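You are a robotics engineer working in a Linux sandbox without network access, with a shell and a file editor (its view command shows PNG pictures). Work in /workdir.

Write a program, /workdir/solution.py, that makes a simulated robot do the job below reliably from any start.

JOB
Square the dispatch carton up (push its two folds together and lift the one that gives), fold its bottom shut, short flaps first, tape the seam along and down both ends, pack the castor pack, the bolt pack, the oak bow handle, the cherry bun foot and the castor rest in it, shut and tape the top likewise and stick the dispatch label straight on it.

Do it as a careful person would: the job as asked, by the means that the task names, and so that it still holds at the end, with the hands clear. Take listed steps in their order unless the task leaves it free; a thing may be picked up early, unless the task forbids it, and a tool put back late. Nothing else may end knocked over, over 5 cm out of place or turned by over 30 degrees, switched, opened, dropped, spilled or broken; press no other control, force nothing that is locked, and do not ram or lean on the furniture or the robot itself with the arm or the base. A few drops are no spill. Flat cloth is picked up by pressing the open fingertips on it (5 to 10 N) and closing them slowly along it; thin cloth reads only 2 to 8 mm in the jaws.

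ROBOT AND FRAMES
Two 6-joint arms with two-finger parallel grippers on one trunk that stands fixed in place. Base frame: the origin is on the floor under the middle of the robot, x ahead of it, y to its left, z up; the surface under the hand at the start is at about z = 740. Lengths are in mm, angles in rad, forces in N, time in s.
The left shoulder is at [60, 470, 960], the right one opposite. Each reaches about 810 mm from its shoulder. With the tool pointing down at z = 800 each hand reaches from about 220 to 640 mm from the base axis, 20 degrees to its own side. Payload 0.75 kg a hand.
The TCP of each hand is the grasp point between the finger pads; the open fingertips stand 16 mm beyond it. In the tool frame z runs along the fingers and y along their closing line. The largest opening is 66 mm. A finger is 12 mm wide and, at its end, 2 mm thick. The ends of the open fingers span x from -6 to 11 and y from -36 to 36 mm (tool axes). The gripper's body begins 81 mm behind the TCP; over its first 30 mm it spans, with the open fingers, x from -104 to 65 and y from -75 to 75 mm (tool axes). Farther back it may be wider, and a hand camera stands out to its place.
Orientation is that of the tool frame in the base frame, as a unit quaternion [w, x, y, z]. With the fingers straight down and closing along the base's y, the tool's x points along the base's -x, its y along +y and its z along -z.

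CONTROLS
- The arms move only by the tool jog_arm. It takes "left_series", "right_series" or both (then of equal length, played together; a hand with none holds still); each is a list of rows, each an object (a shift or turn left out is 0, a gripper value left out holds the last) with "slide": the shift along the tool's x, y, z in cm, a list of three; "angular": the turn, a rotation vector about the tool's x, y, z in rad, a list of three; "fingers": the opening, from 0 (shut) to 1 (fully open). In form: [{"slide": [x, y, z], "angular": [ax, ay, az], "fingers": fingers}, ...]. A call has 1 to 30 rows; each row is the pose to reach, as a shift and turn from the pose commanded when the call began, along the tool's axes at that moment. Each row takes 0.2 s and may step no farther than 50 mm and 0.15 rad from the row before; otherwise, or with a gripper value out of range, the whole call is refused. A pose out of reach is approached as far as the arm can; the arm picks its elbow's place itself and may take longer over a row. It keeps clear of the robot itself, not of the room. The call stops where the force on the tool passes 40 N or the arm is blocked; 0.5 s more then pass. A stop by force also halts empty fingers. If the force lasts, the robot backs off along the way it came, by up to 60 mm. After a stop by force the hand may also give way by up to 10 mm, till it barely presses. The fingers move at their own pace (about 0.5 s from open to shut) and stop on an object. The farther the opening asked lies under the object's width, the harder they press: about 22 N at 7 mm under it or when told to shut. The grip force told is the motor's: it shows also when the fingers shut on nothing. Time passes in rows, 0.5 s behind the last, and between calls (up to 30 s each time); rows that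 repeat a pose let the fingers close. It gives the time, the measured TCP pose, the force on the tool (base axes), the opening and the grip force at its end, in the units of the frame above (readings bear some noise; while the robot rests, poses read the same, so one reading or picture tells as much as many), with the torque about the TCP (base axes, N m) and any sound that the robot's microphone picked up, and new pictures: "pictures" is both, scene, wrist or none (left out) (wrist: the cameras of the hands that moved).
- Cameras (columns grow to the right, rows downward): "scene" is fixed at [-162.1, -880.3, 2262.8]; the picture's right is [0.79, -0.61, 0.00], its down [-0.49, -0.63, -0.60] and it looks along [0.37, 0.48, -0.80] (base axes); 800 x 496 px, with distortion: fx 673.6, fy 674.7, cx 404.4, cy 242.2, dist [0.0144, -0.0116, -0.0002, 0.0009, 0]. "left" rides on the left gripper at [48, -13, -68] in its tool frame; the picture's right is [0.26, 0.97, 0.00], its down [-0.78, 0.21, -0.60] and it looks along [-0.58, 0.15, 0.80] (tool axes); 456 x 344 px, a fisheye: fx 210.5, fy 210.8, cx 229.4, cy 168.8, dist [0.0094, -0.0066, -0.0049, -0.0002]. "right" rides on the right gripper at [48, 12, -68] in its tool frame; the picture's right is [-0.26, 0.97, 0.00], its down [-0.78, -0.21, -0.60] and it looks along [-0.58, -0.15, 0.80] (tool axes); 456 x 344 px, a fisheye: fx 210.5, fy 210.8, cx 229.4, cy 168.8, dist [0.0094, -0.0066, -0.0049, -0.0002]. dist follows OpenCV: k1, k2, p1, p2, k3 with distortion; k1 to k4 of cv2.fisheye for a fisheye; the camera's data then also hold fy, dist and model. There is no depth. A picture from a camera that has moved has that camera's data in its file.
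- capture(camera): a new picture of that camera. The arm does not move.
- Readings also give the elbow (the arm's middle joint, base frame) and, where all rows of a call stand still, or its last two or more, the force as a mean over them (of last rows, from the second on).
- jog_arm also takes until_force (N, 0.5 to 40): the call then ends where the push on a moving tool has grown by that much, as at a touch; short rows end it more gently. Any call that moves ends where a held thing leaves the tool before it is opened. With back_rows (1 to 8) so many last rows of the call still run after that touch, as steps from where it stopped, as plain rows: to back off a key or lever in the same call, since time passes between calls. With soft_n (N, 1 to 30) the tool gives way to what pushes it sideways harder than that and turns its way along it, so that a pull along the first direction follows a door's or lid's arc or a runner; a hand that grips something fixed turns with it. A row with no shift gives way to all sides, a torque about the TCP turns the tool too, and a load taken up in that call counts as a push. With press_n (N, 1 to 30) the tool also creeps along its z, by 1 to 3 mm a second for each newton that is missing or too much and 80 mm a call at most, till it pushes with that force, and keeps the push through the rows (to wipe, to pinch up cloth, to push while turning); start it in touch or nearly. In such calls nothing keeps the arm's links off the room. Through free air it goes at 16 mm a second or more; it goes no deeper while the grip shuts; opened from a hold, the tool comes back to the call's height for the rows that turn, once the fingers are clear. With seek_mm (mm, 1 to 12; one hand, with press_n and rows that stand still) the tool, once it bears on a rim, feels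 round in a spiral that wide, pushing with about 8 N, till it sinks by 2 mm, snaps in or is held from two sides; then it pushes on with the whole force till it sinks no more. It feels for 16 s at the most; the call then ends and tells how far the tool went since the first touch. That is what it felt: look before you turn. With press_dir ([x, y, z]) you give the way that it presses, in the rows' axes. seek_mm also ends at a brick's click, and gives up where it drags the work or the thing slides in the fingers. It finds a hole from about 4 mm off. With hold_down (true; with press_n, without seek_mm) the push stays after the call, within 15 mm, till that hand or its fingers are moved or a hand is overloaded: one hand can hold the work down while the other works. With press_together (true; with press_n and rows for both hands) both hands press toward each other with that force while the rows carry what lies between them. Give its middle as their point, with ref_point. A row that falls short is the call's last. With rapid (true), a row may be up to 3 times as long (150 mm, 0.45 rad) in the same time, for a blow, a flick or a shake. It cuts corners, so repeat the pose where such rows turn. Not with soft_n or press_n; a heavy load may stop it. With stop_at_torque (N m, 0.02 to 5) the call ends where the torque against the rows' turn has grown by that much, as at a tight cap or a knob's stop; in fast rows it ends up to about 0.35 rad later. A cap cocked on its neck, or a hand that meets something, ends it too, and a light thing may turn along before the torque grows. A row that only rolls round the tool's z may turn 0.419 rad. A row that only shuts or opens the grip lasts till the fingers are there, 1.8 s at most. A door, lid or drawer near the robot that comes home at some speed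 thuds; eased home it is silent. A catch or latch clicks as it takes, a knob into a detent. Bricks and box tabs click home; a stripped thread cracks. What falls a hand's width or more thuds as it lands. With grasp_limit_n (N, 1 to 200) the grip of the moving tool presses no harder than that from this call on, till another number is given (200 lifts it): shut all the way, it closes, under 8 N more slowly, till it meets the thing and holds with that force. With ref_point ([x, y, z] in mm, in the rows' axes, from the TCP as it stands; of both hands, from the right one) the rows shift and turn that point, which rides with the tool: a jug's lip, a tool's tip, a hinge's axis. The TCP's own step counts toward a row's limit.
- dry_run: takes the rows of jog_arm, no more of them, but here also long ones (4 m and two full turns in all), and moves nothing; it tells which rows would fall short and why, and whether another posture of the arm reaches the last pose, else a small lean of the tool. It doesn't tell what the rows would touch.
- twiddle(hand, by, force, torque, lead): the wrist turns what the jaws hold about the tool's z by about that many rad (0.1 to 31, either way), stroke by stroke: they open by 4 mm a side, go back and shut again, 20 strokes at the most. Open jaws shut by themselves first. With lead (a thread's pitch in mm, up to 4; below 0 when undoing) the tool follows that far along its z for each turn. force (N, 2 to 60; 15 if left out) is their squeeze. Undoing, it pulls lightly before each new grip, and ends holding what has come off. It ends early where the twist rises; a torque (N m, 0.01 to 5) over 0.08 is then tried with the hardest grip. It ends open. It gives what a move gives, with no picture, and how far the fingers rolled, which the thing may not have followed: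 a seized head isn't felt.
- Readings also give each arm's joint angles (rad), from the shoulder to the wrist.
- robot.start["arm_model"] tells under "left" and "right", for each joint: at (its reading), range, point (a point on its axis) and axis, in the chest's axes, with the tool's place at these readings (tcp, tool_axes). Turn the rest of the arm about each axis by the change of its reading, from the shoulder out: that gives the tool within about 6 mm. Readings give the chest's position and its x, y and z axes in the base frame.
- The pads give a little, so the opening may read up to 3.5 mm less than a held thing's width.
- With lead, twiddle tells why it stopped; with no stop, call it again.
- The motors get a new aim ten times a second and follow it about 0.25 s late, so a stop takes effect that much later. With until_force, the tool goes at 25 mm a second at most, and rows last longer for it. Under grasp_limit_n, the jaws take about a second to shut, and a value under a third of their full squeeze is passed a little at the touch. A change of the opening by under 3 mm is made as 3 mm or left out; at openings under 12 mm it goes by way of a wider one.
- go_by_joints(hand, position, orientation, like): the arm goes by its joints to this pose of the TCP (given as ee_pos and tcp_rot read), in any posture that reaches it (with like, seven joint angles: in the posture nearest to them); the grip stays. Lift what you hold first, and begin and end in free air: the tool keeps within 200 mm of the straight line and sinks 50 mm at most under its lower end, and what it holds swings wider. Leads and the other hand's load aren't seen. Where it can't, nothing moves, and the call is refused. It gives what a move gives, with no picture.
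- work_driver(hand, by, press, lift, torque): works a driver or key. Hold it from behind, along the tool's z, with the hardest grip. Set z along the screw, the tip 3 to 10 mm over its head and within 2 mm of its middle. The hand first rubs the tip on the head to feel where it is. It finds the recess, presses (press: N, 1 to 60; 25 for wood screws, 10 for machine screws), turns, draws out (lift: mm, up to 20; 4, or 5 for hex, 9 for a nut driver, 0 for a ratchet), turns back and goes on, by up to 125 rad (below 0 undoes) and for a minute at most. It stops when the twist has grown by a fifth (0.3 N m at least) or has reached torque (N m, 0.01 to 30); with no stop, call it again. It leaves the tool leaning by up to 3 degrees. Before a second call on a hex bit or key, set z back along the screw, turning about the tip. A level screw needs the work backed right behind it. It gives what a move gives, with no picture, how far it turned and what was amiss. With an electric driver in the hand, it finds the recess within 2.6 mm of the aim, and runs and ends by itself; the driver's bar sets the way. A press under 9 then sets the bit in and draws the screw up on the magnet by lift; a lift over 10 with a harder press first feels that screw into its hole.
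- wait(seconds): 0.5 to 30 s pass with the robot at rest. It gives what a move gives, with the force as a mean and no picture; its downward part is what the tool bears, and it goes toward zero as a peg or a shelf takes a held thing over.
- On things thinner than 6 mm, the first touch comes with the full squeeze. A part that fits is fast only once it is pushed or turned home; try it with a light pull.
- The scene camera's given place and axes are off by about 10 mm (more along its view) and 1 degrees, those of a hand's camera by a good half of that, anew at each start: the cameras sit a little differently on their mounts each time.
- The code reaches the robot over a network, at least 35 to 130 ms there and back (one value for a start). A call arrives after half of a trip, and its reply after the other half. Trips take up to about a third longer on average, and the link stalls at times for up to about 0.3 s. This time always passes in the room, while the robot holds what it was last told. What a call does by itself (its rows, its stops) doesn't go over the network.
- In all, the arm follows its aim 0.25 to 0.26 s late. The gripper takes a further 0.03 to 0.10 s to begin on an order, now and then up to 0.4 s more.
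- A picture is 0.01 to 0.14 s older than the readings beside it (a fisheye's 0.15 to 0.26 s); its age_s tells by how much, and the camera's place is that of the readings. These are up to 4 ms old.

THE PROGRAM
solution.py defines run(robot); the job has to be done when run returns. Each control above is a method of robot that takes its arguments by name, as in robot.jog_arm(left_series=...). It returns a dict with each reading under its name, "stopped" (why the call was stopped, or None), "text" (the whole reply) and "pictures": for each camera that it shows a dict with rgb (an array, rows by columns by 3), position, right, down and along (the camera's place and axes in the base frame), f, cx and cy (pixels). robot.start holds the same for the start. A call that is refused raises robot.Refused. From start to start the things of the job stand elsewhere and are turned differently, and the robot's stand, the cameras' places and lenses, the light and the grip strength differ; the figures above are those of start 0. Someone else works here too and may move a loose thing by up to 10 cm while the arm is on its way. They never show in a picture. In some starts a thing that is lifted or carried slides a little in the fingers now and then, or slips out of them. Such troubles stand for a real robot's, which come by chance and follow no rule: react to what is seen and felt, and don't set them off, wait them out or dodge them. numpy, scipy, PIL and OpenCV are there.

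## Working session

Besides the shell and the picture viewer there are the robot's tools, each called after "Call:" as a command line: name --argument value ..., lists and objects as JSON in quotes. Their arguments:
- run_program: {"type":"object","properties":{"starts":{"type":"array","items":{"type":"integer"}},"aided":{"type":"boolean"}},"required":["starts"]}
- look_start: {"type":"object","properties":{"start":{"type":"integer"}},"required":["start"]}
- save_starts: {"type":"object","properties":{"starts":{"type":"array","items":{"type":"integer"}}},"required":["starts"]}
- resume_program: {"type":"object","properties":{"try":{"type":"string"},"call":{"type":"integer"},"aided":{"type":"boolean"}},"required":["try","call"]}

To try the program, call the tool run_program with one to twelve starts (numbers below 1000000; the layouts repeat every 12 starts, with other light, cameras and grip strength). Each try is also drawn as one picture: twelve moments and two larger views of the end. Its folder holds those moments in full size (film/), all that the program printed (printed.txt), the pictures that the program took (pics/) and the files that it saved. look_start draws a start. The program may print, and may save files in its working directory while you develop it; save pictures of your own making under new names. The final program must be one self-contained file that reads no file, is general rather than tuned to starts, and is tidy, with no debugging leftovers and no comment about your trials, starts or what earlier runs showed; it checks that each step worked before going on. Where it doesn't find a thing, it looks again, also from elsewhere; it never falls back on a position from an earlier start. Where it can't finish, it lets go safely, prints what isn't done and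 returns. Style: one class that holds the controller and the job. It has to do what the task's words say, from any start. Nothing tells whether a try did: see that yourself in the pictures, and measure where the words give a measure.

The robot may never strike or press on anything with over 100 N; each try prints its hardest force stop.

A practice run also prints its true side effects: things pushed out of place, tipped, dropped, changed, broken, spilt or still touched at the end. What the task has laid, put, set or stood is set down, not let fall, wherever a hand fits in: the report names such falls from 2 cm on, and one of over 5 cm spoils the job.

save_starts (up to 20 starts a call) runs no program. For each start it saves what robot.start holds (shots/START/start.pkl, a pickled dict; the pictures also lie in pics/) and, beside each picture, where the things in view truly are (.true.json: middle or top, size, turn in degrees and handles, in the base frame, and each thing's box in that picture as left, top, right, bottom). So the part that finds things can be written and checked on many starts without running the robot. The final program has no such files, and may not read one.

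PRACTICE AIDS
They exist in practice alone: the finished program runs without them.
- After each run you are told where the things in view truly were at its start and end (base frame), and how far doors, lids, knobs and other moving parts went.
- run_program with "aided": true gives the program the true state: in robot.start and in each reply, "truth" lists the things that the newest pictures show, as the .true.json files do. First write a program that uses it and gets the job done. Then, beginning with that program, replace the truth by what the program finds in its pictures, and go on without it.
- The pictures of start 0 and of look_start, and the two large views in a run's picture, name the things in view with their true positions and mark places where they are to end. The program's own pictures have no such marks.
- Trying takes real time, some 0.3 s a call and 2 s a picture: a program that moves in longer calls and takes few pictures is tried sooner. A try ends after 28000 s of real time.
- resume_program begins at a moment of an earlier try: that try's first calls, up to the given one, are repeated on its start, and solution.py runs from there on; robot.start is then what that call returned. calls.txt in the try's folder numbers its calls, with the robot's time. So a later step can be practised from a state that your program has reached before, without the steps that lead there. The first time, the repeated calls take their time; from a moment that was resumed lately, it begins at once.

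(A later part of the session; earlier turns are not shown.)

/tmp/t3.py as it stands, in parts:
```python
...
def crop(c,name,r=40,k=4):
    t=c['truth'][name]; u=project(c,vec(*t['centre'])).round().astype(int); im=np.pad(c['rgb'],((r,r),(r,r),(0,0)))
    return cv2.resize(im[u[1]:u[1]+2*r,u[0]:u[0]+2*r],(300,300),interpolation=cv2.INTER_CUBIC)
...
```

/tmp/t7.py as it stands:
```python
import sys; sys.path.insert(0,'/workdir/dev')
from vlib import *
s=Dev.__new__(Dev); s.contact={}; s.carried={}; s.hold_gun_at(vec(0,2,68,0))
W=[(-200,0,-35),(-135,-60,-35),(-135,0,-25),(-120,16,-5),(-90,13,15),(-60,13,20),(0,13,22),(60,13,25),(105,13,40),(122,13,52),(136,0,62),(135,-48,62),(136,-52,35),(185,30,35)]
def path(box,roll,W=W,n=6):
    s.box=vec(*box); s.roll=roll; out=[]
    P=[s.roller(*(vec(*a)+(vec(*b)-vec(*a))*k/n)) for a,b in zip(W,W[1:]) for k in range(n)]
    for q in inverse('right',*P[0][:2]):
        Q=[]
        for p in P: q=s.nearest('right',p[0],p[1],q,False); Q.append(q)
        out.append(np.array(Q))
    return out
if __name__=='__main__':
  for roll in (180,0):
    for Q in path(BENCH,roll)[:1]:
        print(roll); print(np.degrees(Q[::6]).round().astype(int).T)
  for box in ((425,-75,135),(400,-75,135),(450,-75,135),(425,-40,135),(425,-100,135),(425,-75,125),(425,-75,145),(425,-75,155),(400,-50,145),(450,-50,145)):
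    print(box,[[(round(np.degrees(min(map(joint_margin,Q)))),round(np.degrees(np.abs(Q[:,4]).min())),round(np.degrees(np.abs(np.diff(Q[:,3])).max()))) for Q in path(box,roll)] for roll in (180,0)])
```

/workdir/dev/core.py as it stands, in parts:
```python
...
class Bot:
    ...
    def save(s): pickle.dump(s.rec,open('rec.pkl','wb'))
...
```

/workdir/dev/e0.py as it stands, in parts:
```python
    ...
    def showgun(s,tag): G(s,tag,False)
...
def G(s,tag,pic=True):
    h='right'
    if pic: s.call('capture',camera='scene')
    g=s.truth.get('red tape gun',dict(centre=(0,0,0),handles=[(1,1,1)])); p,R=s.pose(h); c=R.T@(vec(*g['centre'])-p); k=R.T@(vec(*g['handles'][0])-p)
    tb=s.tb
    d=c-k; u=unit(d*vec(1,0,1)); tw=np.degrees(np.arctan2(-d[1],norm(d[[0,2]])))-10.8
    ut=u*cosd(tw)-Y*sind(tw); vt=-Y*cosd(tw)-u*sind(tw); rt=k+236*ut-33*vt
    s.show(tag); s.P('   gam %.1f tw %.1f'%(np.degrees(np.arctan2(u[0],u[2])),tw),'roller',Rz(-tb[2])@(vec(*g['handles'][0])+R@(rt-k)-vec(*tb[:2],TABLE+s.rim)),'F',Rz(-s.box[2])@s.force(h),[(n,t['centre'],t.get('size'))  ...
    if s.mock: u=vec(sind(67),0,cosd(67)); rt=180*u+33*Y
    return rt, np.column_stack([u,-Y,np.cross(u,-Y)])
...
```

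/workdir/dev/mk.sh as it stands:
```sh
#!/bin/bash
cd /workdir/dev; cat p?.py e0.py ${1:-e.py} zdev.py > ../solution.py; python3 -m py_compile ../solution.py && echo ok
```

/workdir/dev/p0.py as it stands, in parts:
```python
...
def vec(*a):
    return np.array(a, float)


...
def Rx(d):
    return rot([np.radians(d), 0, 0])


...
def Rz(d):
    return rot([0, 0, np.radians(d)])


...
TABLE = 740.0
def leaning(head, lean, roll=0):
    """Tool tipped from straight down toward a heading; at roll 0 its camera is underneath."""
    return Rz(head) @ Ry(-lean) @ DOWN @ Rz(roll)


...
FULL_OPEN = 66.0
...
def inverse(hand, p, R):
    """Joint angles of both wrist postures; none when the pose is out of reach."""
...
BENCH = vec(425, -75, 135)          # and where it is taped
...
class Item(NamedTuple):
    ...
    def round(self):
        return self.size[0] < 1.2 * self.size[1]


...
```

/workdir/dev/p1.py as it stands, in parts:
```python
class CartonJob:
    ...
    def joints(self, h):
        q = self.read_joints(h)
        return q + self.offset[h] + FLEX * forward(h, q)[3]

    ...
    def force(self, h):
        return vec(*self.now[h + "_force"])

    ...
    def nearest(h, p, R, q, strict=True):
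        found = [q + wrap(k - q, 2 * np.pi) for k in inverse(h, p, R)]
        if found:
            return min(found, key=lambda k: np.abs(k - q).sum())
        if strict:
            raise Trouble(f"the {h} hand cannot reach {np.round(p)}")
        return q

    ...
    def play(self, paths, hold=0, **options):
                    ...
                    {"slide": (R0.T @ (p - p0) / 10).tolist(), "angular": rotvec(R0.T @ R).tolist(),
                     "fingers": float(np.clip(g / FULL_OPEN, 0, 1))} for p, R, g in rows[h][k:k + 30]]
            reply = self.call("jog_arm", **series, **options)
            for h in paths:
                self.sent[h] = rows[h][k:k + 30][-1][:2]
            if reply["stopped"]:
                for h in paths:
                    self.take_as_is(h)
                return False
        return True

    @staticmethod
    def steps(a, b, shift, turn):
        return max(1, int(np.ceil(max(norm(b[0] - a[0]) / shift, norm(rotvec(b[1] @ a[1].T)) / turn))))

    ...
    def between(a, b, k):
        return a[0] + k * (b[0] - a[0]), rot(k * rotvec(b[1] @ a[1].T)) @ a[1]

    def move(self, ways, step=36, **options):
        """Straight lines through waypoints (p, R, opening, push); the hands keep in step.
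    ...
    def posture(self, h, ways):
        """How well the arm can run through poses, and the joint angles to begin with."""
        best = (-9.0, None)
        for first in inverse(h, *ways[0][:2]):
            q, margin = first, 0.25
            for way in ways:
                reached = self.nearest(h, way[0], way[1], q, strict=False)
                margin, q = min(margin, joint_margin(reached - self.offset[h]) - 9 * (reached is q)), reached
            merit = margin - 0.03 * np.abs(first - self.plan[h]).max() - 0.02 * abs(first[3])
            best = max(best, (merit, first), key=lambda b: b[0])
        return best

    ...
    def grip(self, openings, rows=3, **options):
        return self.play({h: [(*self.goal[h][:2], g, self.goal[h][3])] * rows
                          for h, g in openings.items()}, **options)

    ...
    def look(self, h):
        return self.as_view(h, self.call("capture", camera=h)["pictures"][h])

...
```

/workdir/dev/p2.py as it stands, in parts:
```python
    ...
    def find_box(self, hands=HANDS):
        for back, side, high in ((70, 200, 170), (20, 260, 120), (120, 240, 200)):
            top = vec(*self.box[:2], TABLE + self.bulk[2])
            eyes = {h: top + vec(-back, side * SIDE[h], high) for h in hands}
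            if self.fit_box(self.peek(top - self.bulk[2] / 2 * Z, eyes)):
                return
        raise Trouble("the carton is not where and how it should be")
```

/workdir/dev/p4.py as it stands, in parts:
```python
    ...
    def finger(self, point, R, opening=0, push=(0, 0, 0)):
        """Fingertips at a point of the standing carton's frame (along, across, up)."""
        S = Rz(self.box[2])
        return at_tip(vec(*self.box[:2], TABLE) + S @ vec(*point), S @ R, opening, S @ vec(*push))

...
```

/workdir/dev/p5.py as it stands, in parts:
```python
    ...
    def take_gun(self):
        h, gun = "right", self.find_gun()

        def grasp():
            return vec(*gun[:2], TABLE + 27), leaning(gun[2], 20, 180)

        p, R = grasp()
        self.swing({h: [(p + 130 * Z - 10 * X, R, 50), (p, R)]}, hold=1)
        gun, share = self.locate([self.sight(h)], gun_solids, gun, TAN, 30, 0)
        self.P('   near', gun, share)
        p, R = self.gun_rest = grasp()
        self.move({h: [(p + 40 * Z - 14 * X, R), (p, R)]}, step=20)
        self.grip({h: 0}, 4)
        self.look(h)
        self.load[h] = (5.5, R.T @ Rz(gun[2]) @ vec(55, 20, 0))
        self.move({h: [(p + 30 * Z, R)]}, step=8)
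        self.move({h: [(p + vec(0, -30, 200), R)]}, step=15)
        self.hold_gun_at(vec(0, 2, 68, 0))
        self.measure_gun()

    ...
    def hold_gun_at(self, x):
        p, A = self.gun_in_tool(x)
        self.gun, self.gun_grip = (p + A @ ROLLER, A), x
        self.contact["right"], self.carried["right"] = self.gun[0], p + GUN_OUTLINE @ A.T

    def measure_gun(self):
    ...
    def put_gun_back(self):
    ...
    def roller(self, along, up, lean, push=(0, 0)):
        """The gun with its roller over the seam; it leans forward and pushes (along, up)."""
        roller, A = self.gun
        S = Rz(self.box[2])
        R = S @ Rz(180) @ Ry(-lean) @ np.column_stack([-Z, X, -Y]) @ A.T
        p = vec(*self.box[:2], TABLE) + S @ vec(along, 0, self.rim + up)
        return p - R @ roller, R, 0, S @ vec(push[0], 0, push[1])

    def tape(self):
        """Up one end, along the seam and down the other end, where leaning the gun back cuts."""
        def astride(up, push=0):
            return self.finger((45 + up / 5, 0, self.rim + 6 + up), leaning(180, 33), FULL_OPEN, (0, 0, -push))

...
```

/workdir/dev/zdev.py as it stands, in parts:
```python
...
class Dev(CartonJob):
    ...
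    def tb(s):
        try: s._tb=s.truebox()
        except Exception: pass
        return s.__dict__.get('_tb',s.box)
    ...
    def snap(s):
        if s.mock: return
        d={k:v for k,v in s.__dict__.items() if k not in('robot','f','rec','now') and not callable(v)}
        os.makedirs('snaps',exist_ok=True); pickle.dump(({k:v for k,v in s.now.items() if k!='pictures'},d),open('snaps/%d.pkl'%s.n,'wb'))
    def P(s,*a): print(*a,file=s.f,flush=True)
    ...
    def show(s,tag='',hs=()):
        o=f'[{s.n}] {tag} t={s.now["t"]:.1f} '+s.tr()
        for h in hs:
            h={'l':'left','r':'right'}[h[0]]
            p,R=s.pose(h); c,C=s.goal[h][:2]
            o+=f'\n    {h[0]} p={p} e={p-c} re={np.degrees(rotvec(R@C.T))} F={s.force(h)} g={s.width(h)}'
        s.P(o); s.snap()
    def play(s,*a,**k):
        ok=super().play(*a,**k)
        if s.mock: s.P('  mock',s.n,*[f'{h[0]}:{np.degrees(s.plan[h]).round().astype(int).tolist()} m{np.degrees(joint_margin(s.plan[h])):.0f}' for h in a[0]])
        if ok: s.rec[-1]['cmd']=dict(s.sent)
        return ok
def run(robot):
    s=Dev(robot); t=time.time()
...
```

```bash
cd /workdir && cat > /tmp/t8.py <<'E'
import sys; sys.path.insert(0,'/tmp')
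from t7 import *
for g in range(44,90,4):
    s.hold_gun_at(vec(0,2,g,0))
    print(g,[[(round(np.degrees(min(map(joint_margin,Q)))),round(np.degrees(np.abs(Q[:,4]).min())),round(np.degrees(np.abs(np.diff(Q[:,3])).max())),round(np.degrees(Q[0,3]))) for Q in path(BENCH,roll)] for roll in (180,0)])
E
python3 /tmp/t8.py; cat dev/vlib.py
```

```text
44 [[(2, 48, 6, 52), (-75, 48, 6, -128)], [(8, 33, 9, 54), (-76, 33, 9, -126)]]
48 [[(17, 41, 7, 54), (-77, 41, 7, -126)], [(12, 26, 11, 58), (-79, 26, 11, -122)]]
52 [[(21, 35, 8, 58), (-80, 35, 8, -122)], [(14, 20, 14, 62), (-82, 20, 14, -118)]]
56 [[(24, 28, 10, 62), (-83, 28, 10, -118)], [(17, 14, 20, 67), (-86, 14, 20, -113)]]
60 [[(27, 22, 12, 66), (-87, 22, 12, -114)], [(19, 7, 38, 73), (-91, 7, 38, -107)]]
64 [[(29, 15, 16, 71), (-91, 15, 16, -109)], [(21, 2, 9, 79), (21, 2, 9, -101)]]
68 [[(31, 9, 24, 77), (-96, 9, 24, -103)], [(-131, 7, 36, 86), (22, 7, 36, -94)]]
72 [[(32, 2, 36, 84), (-101, 2, 36, -96)], [(-126, 13, 18, 93), (23, 13, 18, -87)]]
76 [[(-134, 4, 26, 90), (33, 4, 26, -90)], [(-121, 20, 11, 100), (24, 20, 11, -80)]]
80 [[(-129, 11, 15, 98), (35, 11, 15, -82)], [(-116, 26, 8, 107), (25, 26, 8, -73)]]
84 [[(-124, 17, 9, 106), (35, 17, 9, -74)], [(-111, 33, 6, 115), (25, 33, 6, -65)]]
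88 [[(-118, 24, 6, 113), (36, 24, 6, -67)], [(-106, 40, 4, 122), (26, 40, 4, -58)]]
import sys,glob,pickle,time; sys.path.insert(0,'/workdir')
from solution import *
from PIL import Image
def load(f):
    v,off,mount=pickle.load(open(f,'rb')); s=Dev.__new__(Dev); s.offset,s.mount=off,mount
    cam=s.camera(v); cam['mask']=s.clear_part(v); return cam
def truebox(T,head=90):
    if 'carton' not in T: return None
    c=vec(*T['carton']['centre'][:2]); hd=head+wrap(T['carton']['yaw']-head,180); n=(Rz(hd)@Y)[:2]
    if T['carton']['tilt']<20 or T['carton']['tilt']>160: m=c
    elif 'back wall' in T: m=(c+T['back wall']['centre'][:2])/2
    else:
        w=[vec(*T[k]['centre'][:2]) for k in('left wall','right wall') if k in T]
        if not w: return None
        m=c+86.75*n*np.sign((w[0]-c)@n)
    return vec(*m,hd)
def draw(cam,solids,col=(0,255,255),im=None,k=1,spacing=5):
    im=cv2.resize(cam['rgb'],None,fx=k,fy=k,interpolation=cv2.INTER_CUBIC) if im is None else im
    W,T,N=outline(cam,solids,spacing)
    for u in project(cam,W@np.vstack(solids)): 
        a,b=np.round((u+.5)*k-.5).astype(int)
        if 0<=b<im.shape[0] and 0<=a<im.shape[1]: im[b:b+k,a:a+k]=col
    return im
def sheet(ims,cols=3,out='/tmp/a.png'):
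    ims=list(ims)+[ims[0]*0]*(-len(ims)%cols); Image.fromarray(np.vstack([np.hstack(ims[i:i+cols]) for i in range(0,len(ims),cols)])).save(out)
def locate_item(cams,item):
    spots=grid(np.arange(220,800,8),np.arange(40,560,8),[TABLE+item.size[2]])
    model=lambda x:lying(item.shape,x)
    score=np.max([sample(tinted(c['rgb'],item.tint,2)*c['mask'],project(c,spots)) for c in cams],0)
    found=[]
    for _ in range(8):
        k=score.argmax()
        if score[k]<40: break
        x=np.r_[spots[k,:2],0]; score[np.linalg.norm(spots-spots[k],axis=1)<45]=0
        x=search(cams,model,x,item.tint,item.size[0]/2,[0] if item.round else range(0,180,12))
        found.append(fit(cams,model,x,item.tint,vec(20,20,.1 if item.round else 20),(5,3),4)[::-1])
    return sorted(found,key=lambda f:-f[0])
```

```bash
cd /workdir && python3 - <<'E'
import re
p=open('dev/p1.py').read()
p=p.replace('''        best = (-9.0, None)
        for first in inverse(h, *ways[0][:2]):
            q, margin = first, 0.25
            for way in ways:
''','''        best, route = (-9.0, None), ways[:1]
        for a, b in zip(ways, ways[1:]):
            n = self.steps(a, b, 60, 0.2)
            route += [self.between(a, b, k / n) for k in range(1, n + 1)]
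        for first in inverse(h, *ways[0][:2]):
            q, margin = first, 0.25
            for way in route:
''')
p=p.replace('''                return False
        return True
''','''                return False
        for h in paths:
            self.plan[h] = self.nearest(h, *self.goal[h][:2], self.joints(h))
        return True
''')
open('dev/p1.py','w').write(p)
p=open('dev/p5.py').read()
p=p.replace("vec(*gun[:2], TABLE + 27), leaning(gun[2], 20, 180)","vec(*gun[:2], TABLE + 31), leaning(gun[2], 33, 180)")
p=p.replace("vec(0, 2, 68, 0)","vec(0, -2, 55, 0)")
p=p.replace("(p + 130 * Z - 10 * X, R, 50)","(p + 130 * Z - 30 * X, R, 50)")
p=p.replace("self.move({h: [(p + 40 * Z - 14 * X, R), (p, R)]}, step=20)\n        self.grip({h: 0}, 4)\n        self.look(h)","self.move({h: [(p + 40 * Z - 14 * X, R), (p, R)]}, step=20); self.show('at gun','r')\n        self.grip({h: 0}, 4)\n        self.look(h); self.showgun('gripped')")
open('dev/p5.py','w').write(p)
E
cat > dev/e.py <<'E'
def exp(s):
    s.take_gun()
    s.tape(); s.measure_gun()
    s.put_gun_back(); s.find_box(); s.show('taped')
E
sh dev/mk.sh && python3 dev/mock.py runs/061_start6 297; grep mock /tmp/mock/log.txt | cut -c1-120
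```

```text
ok
real 1 s, sim 657 s
  mock 298 r:[16, 16, 78, 3, 97, 1] m29
  mock 300 r:[21, -1, 131, -34, 23, -129] m46
  mock 302 r:[19, 24, 129, -114, 12, -47] m46
  mock 303 r:[19, 24, 129, -114, 12, -47] m46
  mock 305 r:[19, 19, 130, -89, 11, -74] m48
  mock 306 r:[14, -6, 121, -15, 34, -154] m21
  mock 308 l:[61, 28, 77, -12, 43, 22] m42
  mock 309 l:[61, 32, 79, -13, 39, 24] m38
  mock 310 l:[61, 37, 79, -15, 33, 26] m33
  mock 311 r:[-1, 38, 70, 67, 62, -56] m32
  mock 313 r:[2, 38, 83, 75, 55, -69] m32
  mock 314 r:[4, 35, 88, 78, 53, -71] m35
  mock 315 r:[22, 10, 99, 50, 28, -56] m60
  mock 316 r:[50, 5, 107, -52, 20, 37] m65
  mock 317 l:[41, 41, 76, 48, 48, -25] m29
  mock 318 l:[41, 41, 76, 49, 48, -26] m29
  mock 319 r:[84, 26, 84, -71, 58, 52] m44
  mock 320 r:[93, 49, 63, -79, 75, 43] m21
  mock 321 r:[93, 53, 64, -80, 74, 47] m18
  mock 322 r:[85, 31, 86, -73, 54, 64] m39
  mock 323 r:[89, 32, 67, -63, 65, 47] m38
  mock 324 l:[41, 33, 66, 40, 60, -11] m37
  mock 326 r:[14, -6, 121, -15, 34, -154] m21
  mock 327 r:[19, 17, 130, -79, 12, -83] m48
  mock 328 r:[19, 24, 129, -114, 12, -47] m46
  mock 329 r:[19, 24, 129, -114, 12, -47] m46
  mock 330 r:[19, 24, 129, -114, 12, -47] m46
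  mock 331 r:[21, -4, 130, -29, 26, -134] m41
  mock 332 l:[48, 21, 81, 16, 60, -31] m49 r:[41, -8, 122, 0, 34, -83] m56
```

Call:
resume_program --try "061_start6" --call 297 --aided true

```text
start 6: the program ran to its end; ended at 661 s after 37 calls; force stops 0; side effects: none; picture: runs/062_start6/film.png
truly, at the start (base frame, mm): dispatch carton middle [490.0, 40.0, 742.0], turned -90.0 degrees; castor pack middle [709.0, 243.0, 757.0], turned -111.0 degrees; dispatch carton inside top [445.0, 40.0, 828.0], turned -90.0 degrees; bolt pack middle [554.0, 308.0, 755.0], turned 55.0 degrees; oak bow handle middle [440.0, 267.0, 755.0], turned -149.0 degrees; cherry bun foot middle [407.0, 397.0, 759.0], turned -148.0 degrees; castor rest middle [327.0, 278.0, 749.0], turned -41.0 degrees; dispatch label middle [575.0, -490.0, 815.0], turned -90.0 degrees; dispatch carton back bottom flap middle [396.0, -130.0, 752.0], turned to 0.0 degrees (shut 90.0, open 0.0); dispatch carton front bottom flap middle [396.0, 40.0, 742.0], turned to 0.0 degrees (shut 90.0, open 0.0); dispatch carton left bottom flap middle [400.0, 75.0, 749.0], turned to 0.0 degrees (shut 90.0, open 0.0); dispatch carton back wall middle [490.0, -130.0, 752.0], turned to 178.0 degrees (shut 90.0, open 0.0); dispatch carton left wall middle [490.0, 75.0, 749.0], turned to 2.0 degrees (shut 90.0, open 0.0); dispatch carton left top flap middle [580.0, 75.0, 749.0], turned to 0.0 degrees (shut 90.0, open 0.0); dispatch carton back top flap middle [584.0, -130.0, 752.0], turned to 0.0 degrees (shut 90.0, open 0.0); dispatch carton front top flap middle [584.0, 40.0, 742.0], turned to 0.0 degrees (shut 90.0, open 0.0)
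truly, at the end (base frame, mm): dispatch carton middle [489.0, -28.0, 792.0], turned -46.0 degrees; dispatch label middle [575.0, -490.0, 815.0], turned -90.0 degrees; dispatch carton left top flap middle [373.0, -31.0, 839.0], turned to 90.0 degrees (shut 90.0, open 0.0); dispatch carton back top flap middle [395.0, -119.0, 843.0], turned to 90.2 degrees (shut 90.0, open 0.0); dispatch carton front top flap middle [458.0, -58.0, 843.0], turned to 90.3 degrees (shut 90.0, open 0.0); dispatch carton left wall middle [343.0, 0.0, 792.0], turned to 89.7 degrees (shut 90.0, open 0.0); dispatch carton back wall middle [364.0, -148.0, 792.0], turned to 90.3 degrees (shut 90.0, open 0.0); dispatch carton right top flap middle [481.0, -145.0, 839.0], turned to 90.0 degrees (shut 90.0, open 0.0); dispatch carton right wall middle [511.0, -177.0, 792.0], turned to 89.7 degrees (shut 90.0, open 0.0); red tape gun middle [503.0, -354.0, 769.0], turned -2.0 degrees; label feeder middle [601.0, -490.0, 777.0], turned -90.0 degrees
truly, parts that move: dispatch carton back bottom flap turns from 90 (shut) to 0 (open) degrees: 0 at the start, 0 to 90 on the way, 90 at the end; dispatch carton front bottom flap turns from 90 (shut) to 0 (open) degrees: 0 at the start, 0 to 90.1 on the way, 90 at the end; dispatch carton left bottom flap turns from 90 (shut) to 0 (open) degrees: 0 at the start, 0 to 89.8 on the way, 89.7 at the end; dispatch carton back wall turns from 90 (shut) to 0 (open) degrees: 178 at the start, 90.3 to 178 on the way, 90.3 at the end; dispatch carton left wall turns from 90 (shut) to 0 (open) degrees: 2 at the start, 2 to 89.7 on the way, 89.7 at the end; dispatch carton left top flap turns from 90 (shut) to 0 (open) degrees: 0 at the start, 0 to 147.1 on the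 way, 90 at the end; dispatch carton back top flap turns from 90 (shut) to 0 (open) degrees: 0 at the start, -0.8 to 90.3 on the way, 90.2 at the end; dispatch carton front top flap turns from 90 (shut) to 0 (open) degrees: 0 at the start, 0 to 90.3 on the way, 90.3 at the end
```

```bash
cd /workdir && dev/lg
```

```text
resumed 297 0.7
 find tape gun [460.1 -365.4 -0 ] 1.0
 near [459.7 -363.1 0.1] 0.9936305732484076
[302] at gun t=594.9 C[488, -26, 792] y-46 t90 bat=51 ft=53 lt=88 
 r p=[459.5 -361.9 770.5] e=[-0.2 1.2 -0.5] re=[0 0.2 -0.1] F=[-2.2 0.2 1.7] g=49.6
[304] gripped t=596.5 C[488, -26, 792] y-46 t90 bat=51 ft=53 lt=88 
 gam 56.7 tw -3.0 roller [-383.2 70.4 -75.4] F [1.3 0.9 1.5] []
 in hand [-1.1 -4.7 55.4 2.7] 0.71
[307] measured t=601.1 C[488, -26, 792] y-46 t90 bat=51 ft=53 lt=88 rt=88 
 gam 54.8 tw -2.5 roller [-401.9 92.1 123.5] F [0.4 0.1 -5.9] []
 in hand [-1.9 -3.9 53.6 0.4] 0.8555555555555555
[312] measured t=612.1 C[489, -28, 792] y-46 t90 bat=90 ft=90 lt=90 rt=90 
 gam 53.8 tw -1.5 roller [-194.1 3.6 8.4] F [3.2 4 -3.5] []
[313] (-160, -60, -35) t=614.0 C[489, -28, 792] y-46 t90 bat=90 ft=90 lt=90 rt=90 
 gam 53.6 tw -1.2 roller [-154.9 0.3 -53.6] F [0.2 0.5 -2.5] []
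 >> 314 heard: rip
[314] (-135, -60, -35, (6, 0)) t=615.6 C[489, -28, 792] y-46 t90 bat=90 ft=90 lt=90 rt=90 
 gam 53.6 tw 1.5 roller [-134.8 1 -63.5] F [-9.2 -2.5 -5.6] []
 >> 315 heard: snap, rip, rip
[315] (-120, 16, -5, (3, 0)) t=620.3 C[489, -28, 792] y-46 t90 bat=90 ft=90 lt=90 rt=90 
 gam 54.5 tw -0.3 roller [-98.2 -0.5 16.7] F [-2.2 -2.8 -4.8] []
 >> 316 heard: rip, rip
[316] (-60, 13, 20, (3, -14)) t=623.9 C[489, -28, 792] y-46 t90 bat=90 ft=90 lt=90 rt=90 
 gam 55.6 tw 0.1 roller [-48.4 3.5 10.6] F [-2.2 1.7 10.2] []
 >> 319 heard: rip, rip, rip
[319] (105, 13, 40, (3, -9)) t=631.8 C[489, -28, 792] y-46 t90 bat=90 ft=90 lt=90 rt=90 
 gam 56.1 tw 0.0 roller [133.7 13.2 0.3] F [-2.1 2.8 -4.5] []
[320] (135, -15, 62, (-5, -2)) t=635.2 C[489, -28, 792] y-46 t90 bat=90 ft=90 lt=90 rt=90 
 gam 57.0 tw -0.7 roller [134.7 7.5 -15.7] F [3.4 -0.4 -1.9] []
[321] (135, -48, 62, (-5, -2)) t=636.7 C[489, -28, 792] y-46 t90 bat=90 ft=90 lt=90 rt=90 
 gam 56.1 tw -1.3 roller [136 4.1 -50.7] F [3.5 0.6 -3.7] []
 >> 322 heard: snap
[322] (136, -52, 35, (-4, -1)) t=639.4 C[489, -28, 792] y-46 t90 bat=90 ft=90 lt=90 rt=90 
 gam 56.3 tw -1.7 roller [140.4 5 -56.5] F [5 -3.8 -4.2] []
[323] (185, 30, 35) t=641.5 C[490, -28, 792] y-46 t90 bat=90 ft=90 lt=90 rt=90 
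 gam 56.2 tw -1.4 roller [193.4 4.2 28.4] F [0.3 0.4 -6.3] []
 in hand [0.5 -2.4 54.1 0.7] 0.711340206185567
[325] measured t=643.5 C[489, -28, 792] y-46 t90 bat=90 ft=90 lt=90 rt=90 
 gam 56.1 tw -1.5 roller [195 2.9 31.7] F [-0.2 -0.4 -5.6] []
 fit 334 [421.3 -83.5 134.8 -0.9] q0.68 err [-5.2 4.5 0.8] [-0.9 1 -0.1] [2.5 -0.7 -0.9]
[334] taped t=660.3 C[489, -28, 792] y-46 t90 bat=90 ft=90 lt=90 rt=90 
real 109 s, sim 660 s
```

View /workdir/runs/062_start6/film.png

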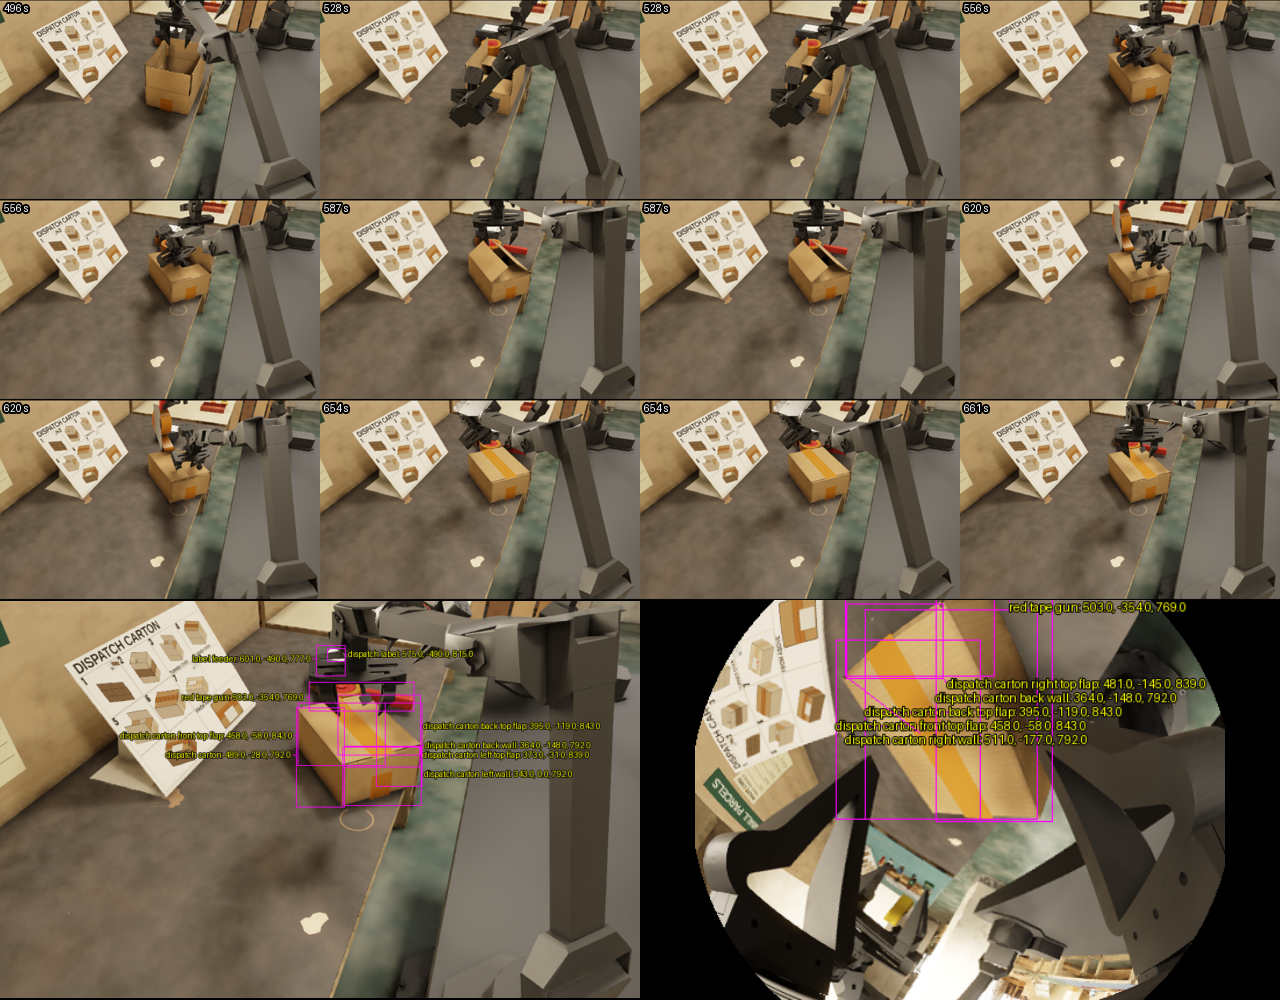

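```bash
cd /workdir && ls runs/062_start6/pics runs/062_start6/film; grep -h heard runs/05[2345]_start6/log.txt; cat runs/062_start6/printed.txt | head; cat dev/mont.py
```

```text
runs/062_start6/film:
00_496s.png
01_528s.png
02_528s.png
03_556s.png
04_556s.png
05_587s.png
06_587s.png
07_620s.png
08_620s.png
09_654s.png
10_654s.png
11_661s.png

runs/062_start6/pics:
354_right.json
354_right.png
357_right.json
357_right.png
359_right.json
359_right.png
362_right.json
362_right.png
365_right.json
365_right.png
370_right.json
370_right.png
384_right.json
384_right.png
393_left.json
393_left.png
394_right.json
394_right.png
  >> 102 heard: rip
  >> 105 heard: rip
  >> 101 heard: rip, rip
  >> 103 heard: rip
  >> 104 heard: rip
  >> 109 heard: rip, rip
  >> 110 heard: rip
  >> 113 heard: rip
  >> 114 heard: rip
  >> 115 heard: rip
  >> 116 heard: rip
  >> 117 heard: snap
import sys,glob
from PIL import Image, ImageDraw
def mont(files,cols=3,w=600,out='/tmp/a.png',crop=None):
    ims=[Image.open(f).convert('RGB') for f in files]
    if crop: ims=[i.crop(crop) for i in ims]
    ims=[i.resize((w,int(i.height*w/i.width)),Image.LANCZOS) for i in ims]
    h=max(i.height for i in ims); rows=(len(ims)+cols-1)//cols
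    M=Image.new('RGB',(w*cols,h*rows))
    for k,(i,f) in enumerate(zip(ims,files)):
        ImageDraw.Draw(i).text((3,3),f.split('/')[-1],fill=(255,255,0)); M.paste(i,((k%cols)*w,(k//cols)*h))
    M.save(out)
if __name__=='__main__':
    mont(sys.argv[3:],int(sys.argv[1]),int(sys.argv[2]))
```

```bash
cd /workdir && python3 -c "
from PIL import Image
a=Image.open('runs/062_start6/film/11_661s.png'); print(a.size)
w,h=a.size
c=a.crop((int(w*.42),int(h*.15),int(w*.72),int(h*.6))); c=c.resize((600,int(600*c.height/c.width)),Image.LANCZOS)
l=Image.open('runs/062_start6/pics/393_left.png').crop((100,0,360,240)).resize((600,554),Image.LANCZOS); r=Image.open('runs/062_start6/pics/394_right.png').crop((100,0,360,240)).resize((600,554),Image.LANCZOS)
M=Image.new('RGB',(1800,560)); M.paste(c,(0,0)); M.paste(l,(600,0)); M.paste(r,(1200,0)); M.save('/tmp/a.png')"
```

```text
(640, 400)
```

View /tmp/a.png

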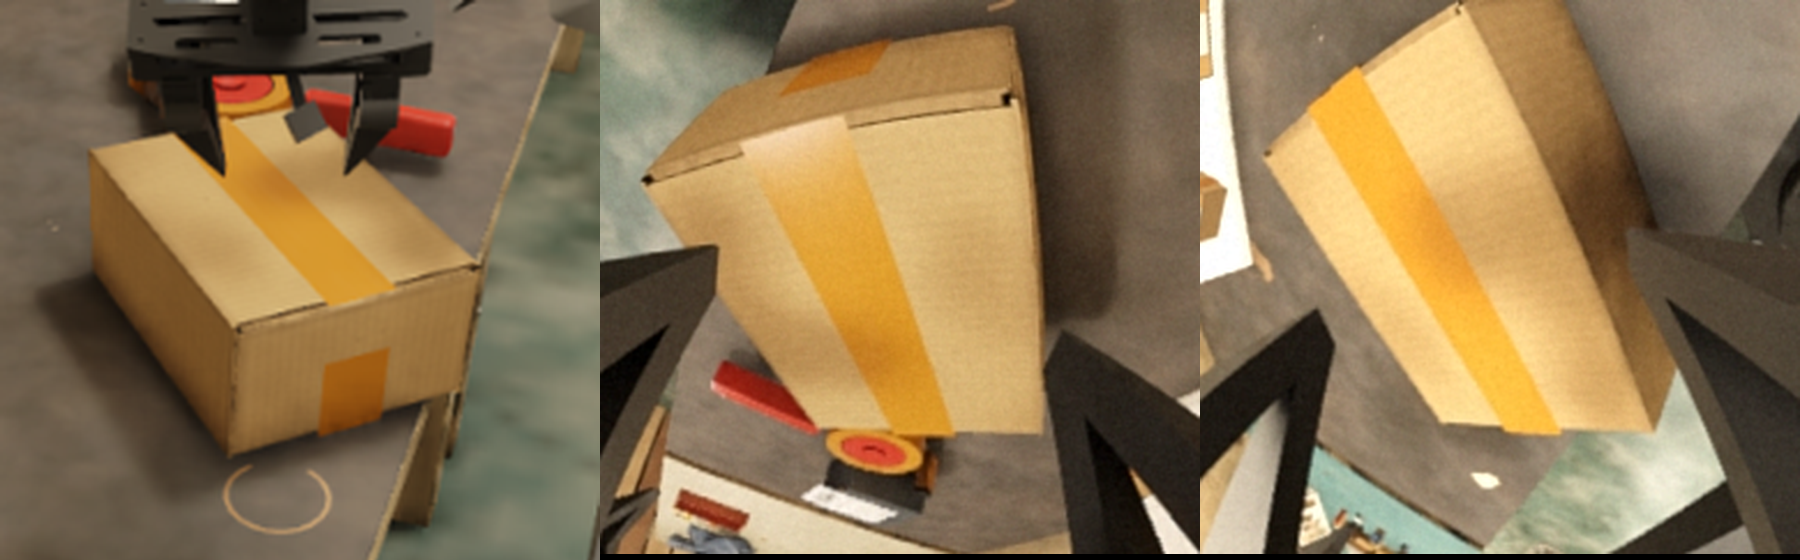

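```bash
cd /workdir && cat runs/054_start6/log.txt | sed 's/a=89\.. //; s/[a-z]*bo=90 //g; s/\[ */[/g; s/  */ /g; s/\. / /g; s/\.\]/]/g' | grep -v '^\[' | cut -c1-150 | head -60; cat dev/rec.py
```

```text
resumed 98 0.8
 r p=[639.3 -308.5 996.6] e=[1.1 1.9 -3 ] re=[-0.1 0.2 -0.1] F=[4.7 0 -5.1] g=21.8
 k [-52.7 -5.2 -34.2] gam 67.6 tw -1.2 roller [-162.6 1.8 -53.6] F [-3.5 -3.1 -5.1] []
 r p=[621.5 -283.7 993.1] e=[0.2 3.1 -2.3] re=[0.2 0.5 -0.3] F=[6.5 -3 -5.4] g=21.8
 k [-52.9 -5 -32.3] gam 68.0 tw -0.4 roller [-133.7 -2.9 -58.6] F [-6.9 -2 -5.4] []
 >> 101 heard: rip, rip
 r p=[602.5 -267 1075.2] e=[-1.1 4.4 4.8] re=[2.1 1.6 -0.8] F=[2.8 -2 -3.1] g=22.1
 k [-53.6 -3.6 -31.6] gam 68.1 tw 1.3 roller [-131.7 -6.1 4 ] F [-3.4 -0.3 -3.1] []
 r p=[545.5 -214.8 1111.5] e=[-5.1 10.5 -1.5] re=[1 1 1] F=[2.9 -0.3 -2.8] g=21.8
 k [-52.6 -6.1 -28.6] gam 68.5 tw -0.7 roller [-108.2 -5.5 12.8] F [-2.4 -1.7 -2.8] []
 >> 103 heard: rip
 r p=[476.3 -162 1118.5] e=[-5.6 3.6 2.4] re=[1.5 0.7 -0 ] F=[1.5 -1.1 9.5] g=21.8
 k [-52.9 -5.6 -26.1] gam 69.0 tw -0.6 roller [-82.2 -3.1 12.6] F [-1.9 -0.2 9.5] []
 >> 104 heard: rip
 r p=[442.6 -132.3 1117.5] e=[-5.2 3.6 3.3] re=[1.9 1 -0 ] F=[2 -0.4 8.8] g=21.8
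 k [-52.1 -5.8 -24.5] gam 68.9 tw -0.9 roller [-51 -5.1 11.8] F [-1.8 -1 8.8] []
 l p=[428.6 -34.1 948.8] e=[5 2.8 0.9] re=[-0.3 0.1 0.1] F=[-0.2 -0.6 0.3] g=0.0
 l p=[429.2 -33.8 942.3] e=[5.6 3.2 -0.6] re=[-0.5 0.2 0.6] F=[-1.5 2.1 18 ] g=0.0
 >> 109 heard: rip, rip
 r p=[342.1 -42.4 1107.6] e=[-3.7 4.8 -3.5] re=[0.1 0.9 0.4] F=[0.5 -2.9 6.4] g=22.8
 k [-53.9 -0.3 -22.7] gam 69.3 tw 4.7 roller [48.1 -4.4 11.7] F [-2.3 1.9 6.4] []
 >> 110 heard: rip
 r p=[293.7 -2.7 1102.7] e=[-7 5.4 -3.9] re=[1.1 1.4 0.2] F=[-0.1 -3.4 4 ] g=22.8
 k [-55.6 0.4 -21.5] gam 70.1 tw 4.5 roller [101 -1.9 11.9] F [-2.2 2.6 4 ] []
 >> 113 heard: rip
 r p=[244.6 38.1 1074.8] e=[-4.7 1.5 -7 ] re=[0.6 1.3 0 ] F=[-0.7 -3.6 -4.2] g=21.8
 k [-52.7 -5.2 -22.9] gam 68.1 tw -0.6 roller [135.2 -5.5 -2.1] F [-1.8 3.2 -4.2] []
 >> 114 heard: rip
 r p=[234.7 51.4 1033.4] e=[5.6 -2.9 -4.9] re=[-0.2 0.9 -0.6] F=[-3.1 0.3 -3.9] g=22.8
 k [-52.5 -9.5 -21.1] gam 69.0 tw -5.4 roller [136.3 -5.2 -32.5] F [2.5 1.8 -3.9] []
 >> 115 heard: rip
 r p=[235.5 52 991.3] e=[6.4 -2.3 -4 ] re=[-0.6 0.3 -0.9] F=[-3.4 3.6 -2.2] g=22.8
 k [-52.6 -10.1 -20.8] gam 69.2 tw -6.3 roller [137 -5.3 -75.1] F [4.9 -0.5 -2.2] []
real 40 s, sim 267 s
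"""rec.py RUN from to : readings per call"""
import sys,pickle,numpy as np
np.set_printoptions(precision=0,suppress=True)
r=pickle.load(open(sys.argv[1]+'/rec.pkl','rb')); a,b=int(sys.argv[2]),int(sys.argv[3])
for i,x in list(enumerate(r))[a:b]:
    o=f"{i} t={x.get('t')} "
    for h in('left','right'):
        if h+'_ee_pos' in x:
            o+=f"{h[0]} {np.array(x[h+'_ee_pos'])} F{np.array(x[h+'_force'])} "
            if 'cmd' in x: o+=f"e{np.array(x[h+'_ee_pos'])-x['cmd'][h][0]} "
    for t in x.get('truth') or []:
        if t['name']=='dispatch carton': o+=f"C{t['centre']} {t['yaw']} {t['tilt']} "
        if t['name'].endswith('left wall'): o+=f"a={t['now']} {t['centre']}"
    print(o)
```

```bash
cd /workdir && python3 - <<'E'
p=open('dev/e0.py').read()
a=p.index("    s.show(tag); s.P('   gam"); b=p.index("    if s.mock: u=")
p=p[:a]+"""    s.snap(); B=Rz(-s.box[2]); m=B@(p+R@s.gun[0]-vec(*s.box[:2],TABLE+s.rim)) if hasattr(s,'gun') else ''
    s.P(s.n,tag,'g%.0f tw%.1f'%(np.degrees(np.arctan2(u[0],u[2])),tw),'true',(Rz(-tb[2])@(vec(*g['handles'][0])+R@(rt-k)-vec(*tb[:2],TABLE+s.rim))).round(),'model',np.round(m) if len(m) else '','F',B@s.force(h))
"""+p[b:]
open('dev/e0.py','w').write(p)
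E
cat > dev/e.py <<'E'
def exp(s):
    def roll(*ways, step=10):
        s.move({"right": [s.roller(*way) for way in ways]}, step=step); s.showgun(ways[-1])
    s.showgun('start')
    roll((0,13,22,(3,-14)),(60,13,25,(2,-12)),step=15)
    roll((95,13,35,(2,-9)))
    roll((110,13,45,(2,-6)))
    roll((122,12,52,(2,-5)))
    roll((132,8,58,(1,-4)))
    roll((136,0,62,(-2,-4)))
    roll((135,-8,62,(-8,-2)))
    roll((135,-28,62,(-8,-2)))
    roll((135,-50,62,(-8,-2)))
    for b in (52,45,40,35): roll((135,-52,b,(-6,-1)))
    roll((165, -50, 35), (185, 60, 35), step=20)
E
sh dev/mk.sh && ls runs/062_start6/snaps
```

```text
ok
302.pkl
304.pkl
307.pkl
312.pkl
313.pkl
314.pkl
315.pkl
316.pkl
319.pkl
320.pkl
321.pkl
322.pkl
323.pkl
325.pkl
334.pkl
```

```bash
cd /workdir && python3 - <<'E'
p=open('dev/zdev.py').read()
p=p.replace("        if ok: s.rec[-1]['cmd']=dict(s.sent)\n","        if ok: s.rec[-1]['cmd']=dict(s.sent)\n        s.snap()\n")
open('dev/zdev.py','w').write(p)
p=open('dev/e.py').read()
p=p.replace("    s.showgun('start')\n","""    def astride(up, push=0): return s.finger((45 + up / 5, 0, s.rim + 6 + up), leaning(180, 33), FULL_OPEN, (0, 0, -push))
    def aside(up, push=0): return s.finger((45, -62, s.rim + 4 + up), Rx(35) @ leaning(180, 25), 0, (0, 0, -push))
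    s.move({"left": [astride(0), astride(20), aside(25), aside(5)]}, step=20)
    s.move({"left": [aside(0, 4), aside(0, 14)]}, step=10)
    s.showgun('start')
""")
open('dev/e.py','w').write(p)
E
sh dev/mk.sh && python3 dev/mock.py runs/062_start6 316
```

```text
ok
real 0 s, sim 648 s
```

Call:
resume_program --try "062_start6" --call 19 --aided true

```text
start 6: the program ran to its end; ended at 28 s after 0 calls; force stops 0; side effects: none; picture: runs/063_start6/film.png
truly, at the start (base frame, mm): dispatch carton middle [490.0, 40.0, 742.0], turned -90.0 degrees; castor pack middle [709.0, 243.0, 757.0], turned -111.0 degrees; dispatch carton inside top [445.0, 40.0, 828.0], turned -90.0 degrees; bolt pack middle [554.0, 308.0, 755.0], turned 55.0 degrees; oak bow handle middle [440.0, 267.0, 755.0], turned -149.0 degrees; cherry bun foot middle [407.0, 397.0, 759.0], turned -148.0 degrees; castor rest middle [327.0, 278.0, 749.0], turned -41.0 degrees; dispatch label middle [575.0, -490.0, 815.0], turned -90.0 degrees; dispatch carton back bottom flap middle [396.0, -130.0, 752.0], turned to 0.0 degrees (shut 90.0, open 0.0); dispatch carton front bottom flap middle [396.0, 40.0, 742.0], turned to 0.0 degrees (shut 90.0, open 0.0); dispatch carton left bottom flap middle [400.0, 75.0, 749.0], turned to 0.0 degrees (shut 90.0, open 0.0); dispatch carton back wall middle [490.0, -130.0, 752.0], turned to 178.0 degrees (shut 90.0, open 0.0); dispatch carton left wall middle [490.0, 75.0, 749.0], turned to 2.0 degrees (shut 90.0, open 0.0); dispatch carton left top flap middle [580.0, 75.0, 749.0], turned to 0.0 degrees (shut 90.0, open 0.0); dispatch carton back top flap middle [584.0, -130.0, 752.0], turned to 0.0 degrees (shut 90.0, open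 0.0); dispatch carton front top flap middle [584.0, 40.0, 742.0], turned to 0.0 degrees (shut 90.0, open 0.0)
truly, at the end (base frame, mm): dispatch carton middle [490.0, 40.0, 742.0], turned -90.0 degrees; castor pack middle [709.0, 243.0, 757.0], turned -111.0 degrees; dispatch carton inside top [445.0, 40.0, 828.0], turned -90.0 degrees; bolt pack middle [554.0, 308.0, 755.0], turned 55.0 degrees; oak bow handle middle [440.0, 267.0, 755.0], turned -149.0 degrees; cherry bun foot middle [407.0, 397.0, 759.0], turned -148.0 degrees; castor rest middle [327.0, 278.0, 749.0], turned -41.0 degrees; dispatch label middle [575.0, -490.0, 815.0], turned -90.0 degrees; red tape gun middle [499.0, -350.0, 769.0], turned 0.0 degrees; dispatch carton right wall middle [490.0, -165.0, 745.0], turned to 2.0 degrees (shut 90.0, open 0.0); dispatch carton left wall middle [490.0, 75.0, 749.0], turned to 2.0 degrees (shut 90.0, open 0.0); dispatch carton right bottom flap middle [400.0, -165.0, 745.0], turned to -0.0 degrees (shut 90.0, open 0.0); dispatch carton left bottom flap middle [400.0, 75.0, 749.0], turned to 0.0 degrees (shut 90.0, open 0.0); dispatch carton back wall middle [490.0, -130.0, 752.0], turned to 178.0 degrees (shut 90.0, open 0.0); dispatch carton back bottom flap middle [396.0, -130.0, 752.0], turned to 0.0 degrees (shut 90.0, open 0.0); dispatch carton front bottom flap middle [396.0, 40.0, 742.0], turned to 0.0 degrees (shut 90.0, open 0.0)
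truly, parts that move: dispatch carton back bottom flap turns from 90 (shut) to 0 (open) degrees: 0 at the start, 0 to 0 on the way, 0 at the end; dispatch carton front bottom flap turns from 90 (shut) to 0 (open) degrees: 0 at the start, 0 to 0 on the way, 0 at the end; dispatch carton left bottom flap turns from 90 (shut) to 0 (open) degrees: 0 at the start, 0 to 0 on the way, 0 at the end; dispatch carton back wall turns from 90 (shut) to 0 (open) degrees: 178 at the start, 178 to 178 on the way, 178 at the end; dispatch carton left wall turns from 90 (shut) to 0 (open) degrees: 2 at the start, 2 to 2 on the way, 2 at the end; dispatch carton left top flap turns from 90 (shut) to 0 (open) degrees: 0 at the start, 0 to 0 on the way, 0 at the end; dispatch carton back top flap turns from 90 (shut) to 0 (open) degrees: 0 at the start, 0 to 0 on the way, 0 at the end; dispatch carton front top flap turns from 90 (shut) to 0 (open) degrees: 0 at the start, 0 to 0 on the way, 0 at the end
```

```bash
cd /workdir && dev/lg; head -5 runs/062_start6/calls.txt | cut -c1-100; tail -3 runs/062_start6/calls.txt | cut -c1-100
```

```text
resumed 165 568.2
Traceback run:1431 exp:1334 astride:1332 rim:479 AttributeError("'Dev' object has no attribute 'roll'")
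real 0 s, sim 28 s
1 0.9 s go_by_joints
2 1.9 s go_by_joints
3 4.0 s jog_arm
4 4.1 s capture
5 4.2 s capture
332 660.3 s jog_arm
333 660.5 s capture
334 660.6 s capture
```

Call:
resume_program --try "062_start6" --call 316 --aided true

```text
start 6: the program ran to its end; ended at 649 s after 16 calls; force stops 0; side effects: spares carton front top is still touched; spares gun is still touched; picture: runs/064_start6/film.png
truly, at the start (base frame, mm): dispatch carton middle [490.0, 40.0, 742.0], turned -90.0 degrees; castor pack middle [709.0, 243.0, 757.0], turned -111.0 degrees; dispatch carton inside top [445.0, 40.0, 828.0], turned -90.0 degrees; bolt pack middle [554.0, 308.0, 755.0], turned 55.0 degrees; oak bow handle middle [440.0, 267.0, 755.0], turned -149.0 degrees; cherry bun foot middle [407.0, 397.0, 759.0], turned -148.0 degrees; castor rest middle [327.0, 278.0, 749.0], turned -41.0 degrees; dispatch label middle [575.0, -490.0, 815.0], turned -90.0 degrees; dispatch carton back bottom flap middle [396.0, -130.0, 752.0], turned to 0.0 degrees (shut 90.0, open 0.0); dispatch carton front bottom flap middle [396.0, 40.0, 742.0], turned to 0.0 degrees (shut 90.0, open 0.0); dispatch carton left bottom flap middle [400.0, 75.0, 749.0], turned to 0.0 degrees (shut 90.0, open 0.0); dispatch carton back wall middle [490.0, -130.0, 752.0], turned to 178.0 degrees (shut 90.0, open 0.0); dispatch carton left wall middle [490.0, 75.0, 749.0], turned to 2.0 degrees (shut 90.0, open 0.0); dispatch carton left top flap middle [580.0, 75.0, 749.0], turned to 0.0 degrees (shut 90.0, open 0.0); dispatch carton back top flap middle [584.0, -130.0, 752.0], turned to 0.0 degrees (shut 90.0, open 0.0); dispatch carton front top flap middle [584.0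, 40.0, 742.0], turned to 0.0 degrees (shut 90.0, open 0.0)
truly, at the end (base frame, mm): dispatch carton middle [490.0, -28.0, 792.0], turned -46.0 degrees; oak bow handle middle [384.0, -125.0, 762.0], turned -47.0 degrees; dispatch label middle [575.0, -490.0, 815.0], turned -90.0 degrees; dispatch carton front top flap middle [458.0, -58.0, 843.0], turned to 90.3 degrees (shut 90.0, open 0.0); red tape gun middle [264.0, 76.0, 1049.0], turned -46.0 degrees; dispatch carton left top flap middle [373.0, -31.0, 839.0], turned to 90.0 degrees (shut 90.0, open 0.0); dispatch carton left wall middle [343.0, 0.0, 792.0], turned to 89.7 degrees (shut 90.0, open 0.0); dispatch carton back top flap middle [396.0, -119.0, 843.0], turned to 90.2 degrees (shut 90.0, open 0.0); dispatch carton right top flap middle [481.0, -145.0, 839.0], turned to 90.0 degrees (shut 90.0, open 0.0); dispatch carton back wall middle [364.0, -149.0, 792.0], turned to 90.3 degrees (shut 90.0, open 0.0); dispatch carton right bottom flap middle [481.0, -145.0, 745.0], turned to 89.7 degrees (shut 90.0, open 0.0); leaflet middle [849.0, -50.0, 873.0], turned -90.0 degrees
truly, parts that move: dispatch carton back bottom flap turns from 90 (shut) to 0 (open) degrees: 0 at the start, 0 to 0 on the way, 0 at the end; dispatch carton front bottom flap turns from 90 (shut) to 0 (open) degrees: 0 at the start, 0 to 0 on the way, 0 at the end; dispatch carton left bottom flap turns from 90 (shut) to 0 (open) degrees: 0 at the start, 0 to 0 on the way, 0 at the end; dispatch carton back wall turns from 90 (shut) to 0 (open) degrees: 178 at the start, 90.3 to 178 on the way, 90.3 at the end; dispatch carton left wall turns from 90 (shut) to 0 (open) degrees: 2 at the start, 2 to 89.7 on the way, 89.7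 at the end; dispatch carton left top flap turns from 90 (shut) to 0 (open) degrees: 0 at the start, 0 to 90.1 on the way, 90 at the end; dispatch carton back top flap turns from 90 (shut) to 0 (open) degrees: 0 at the start, 0 to 90.3 on the way, 90.2 at the end; dispatch carton front top flap turns from 90 (shut) to 0 (open) degrees: 0 at the start, 0 to 90.3 on the way, 90.3 at the end
```

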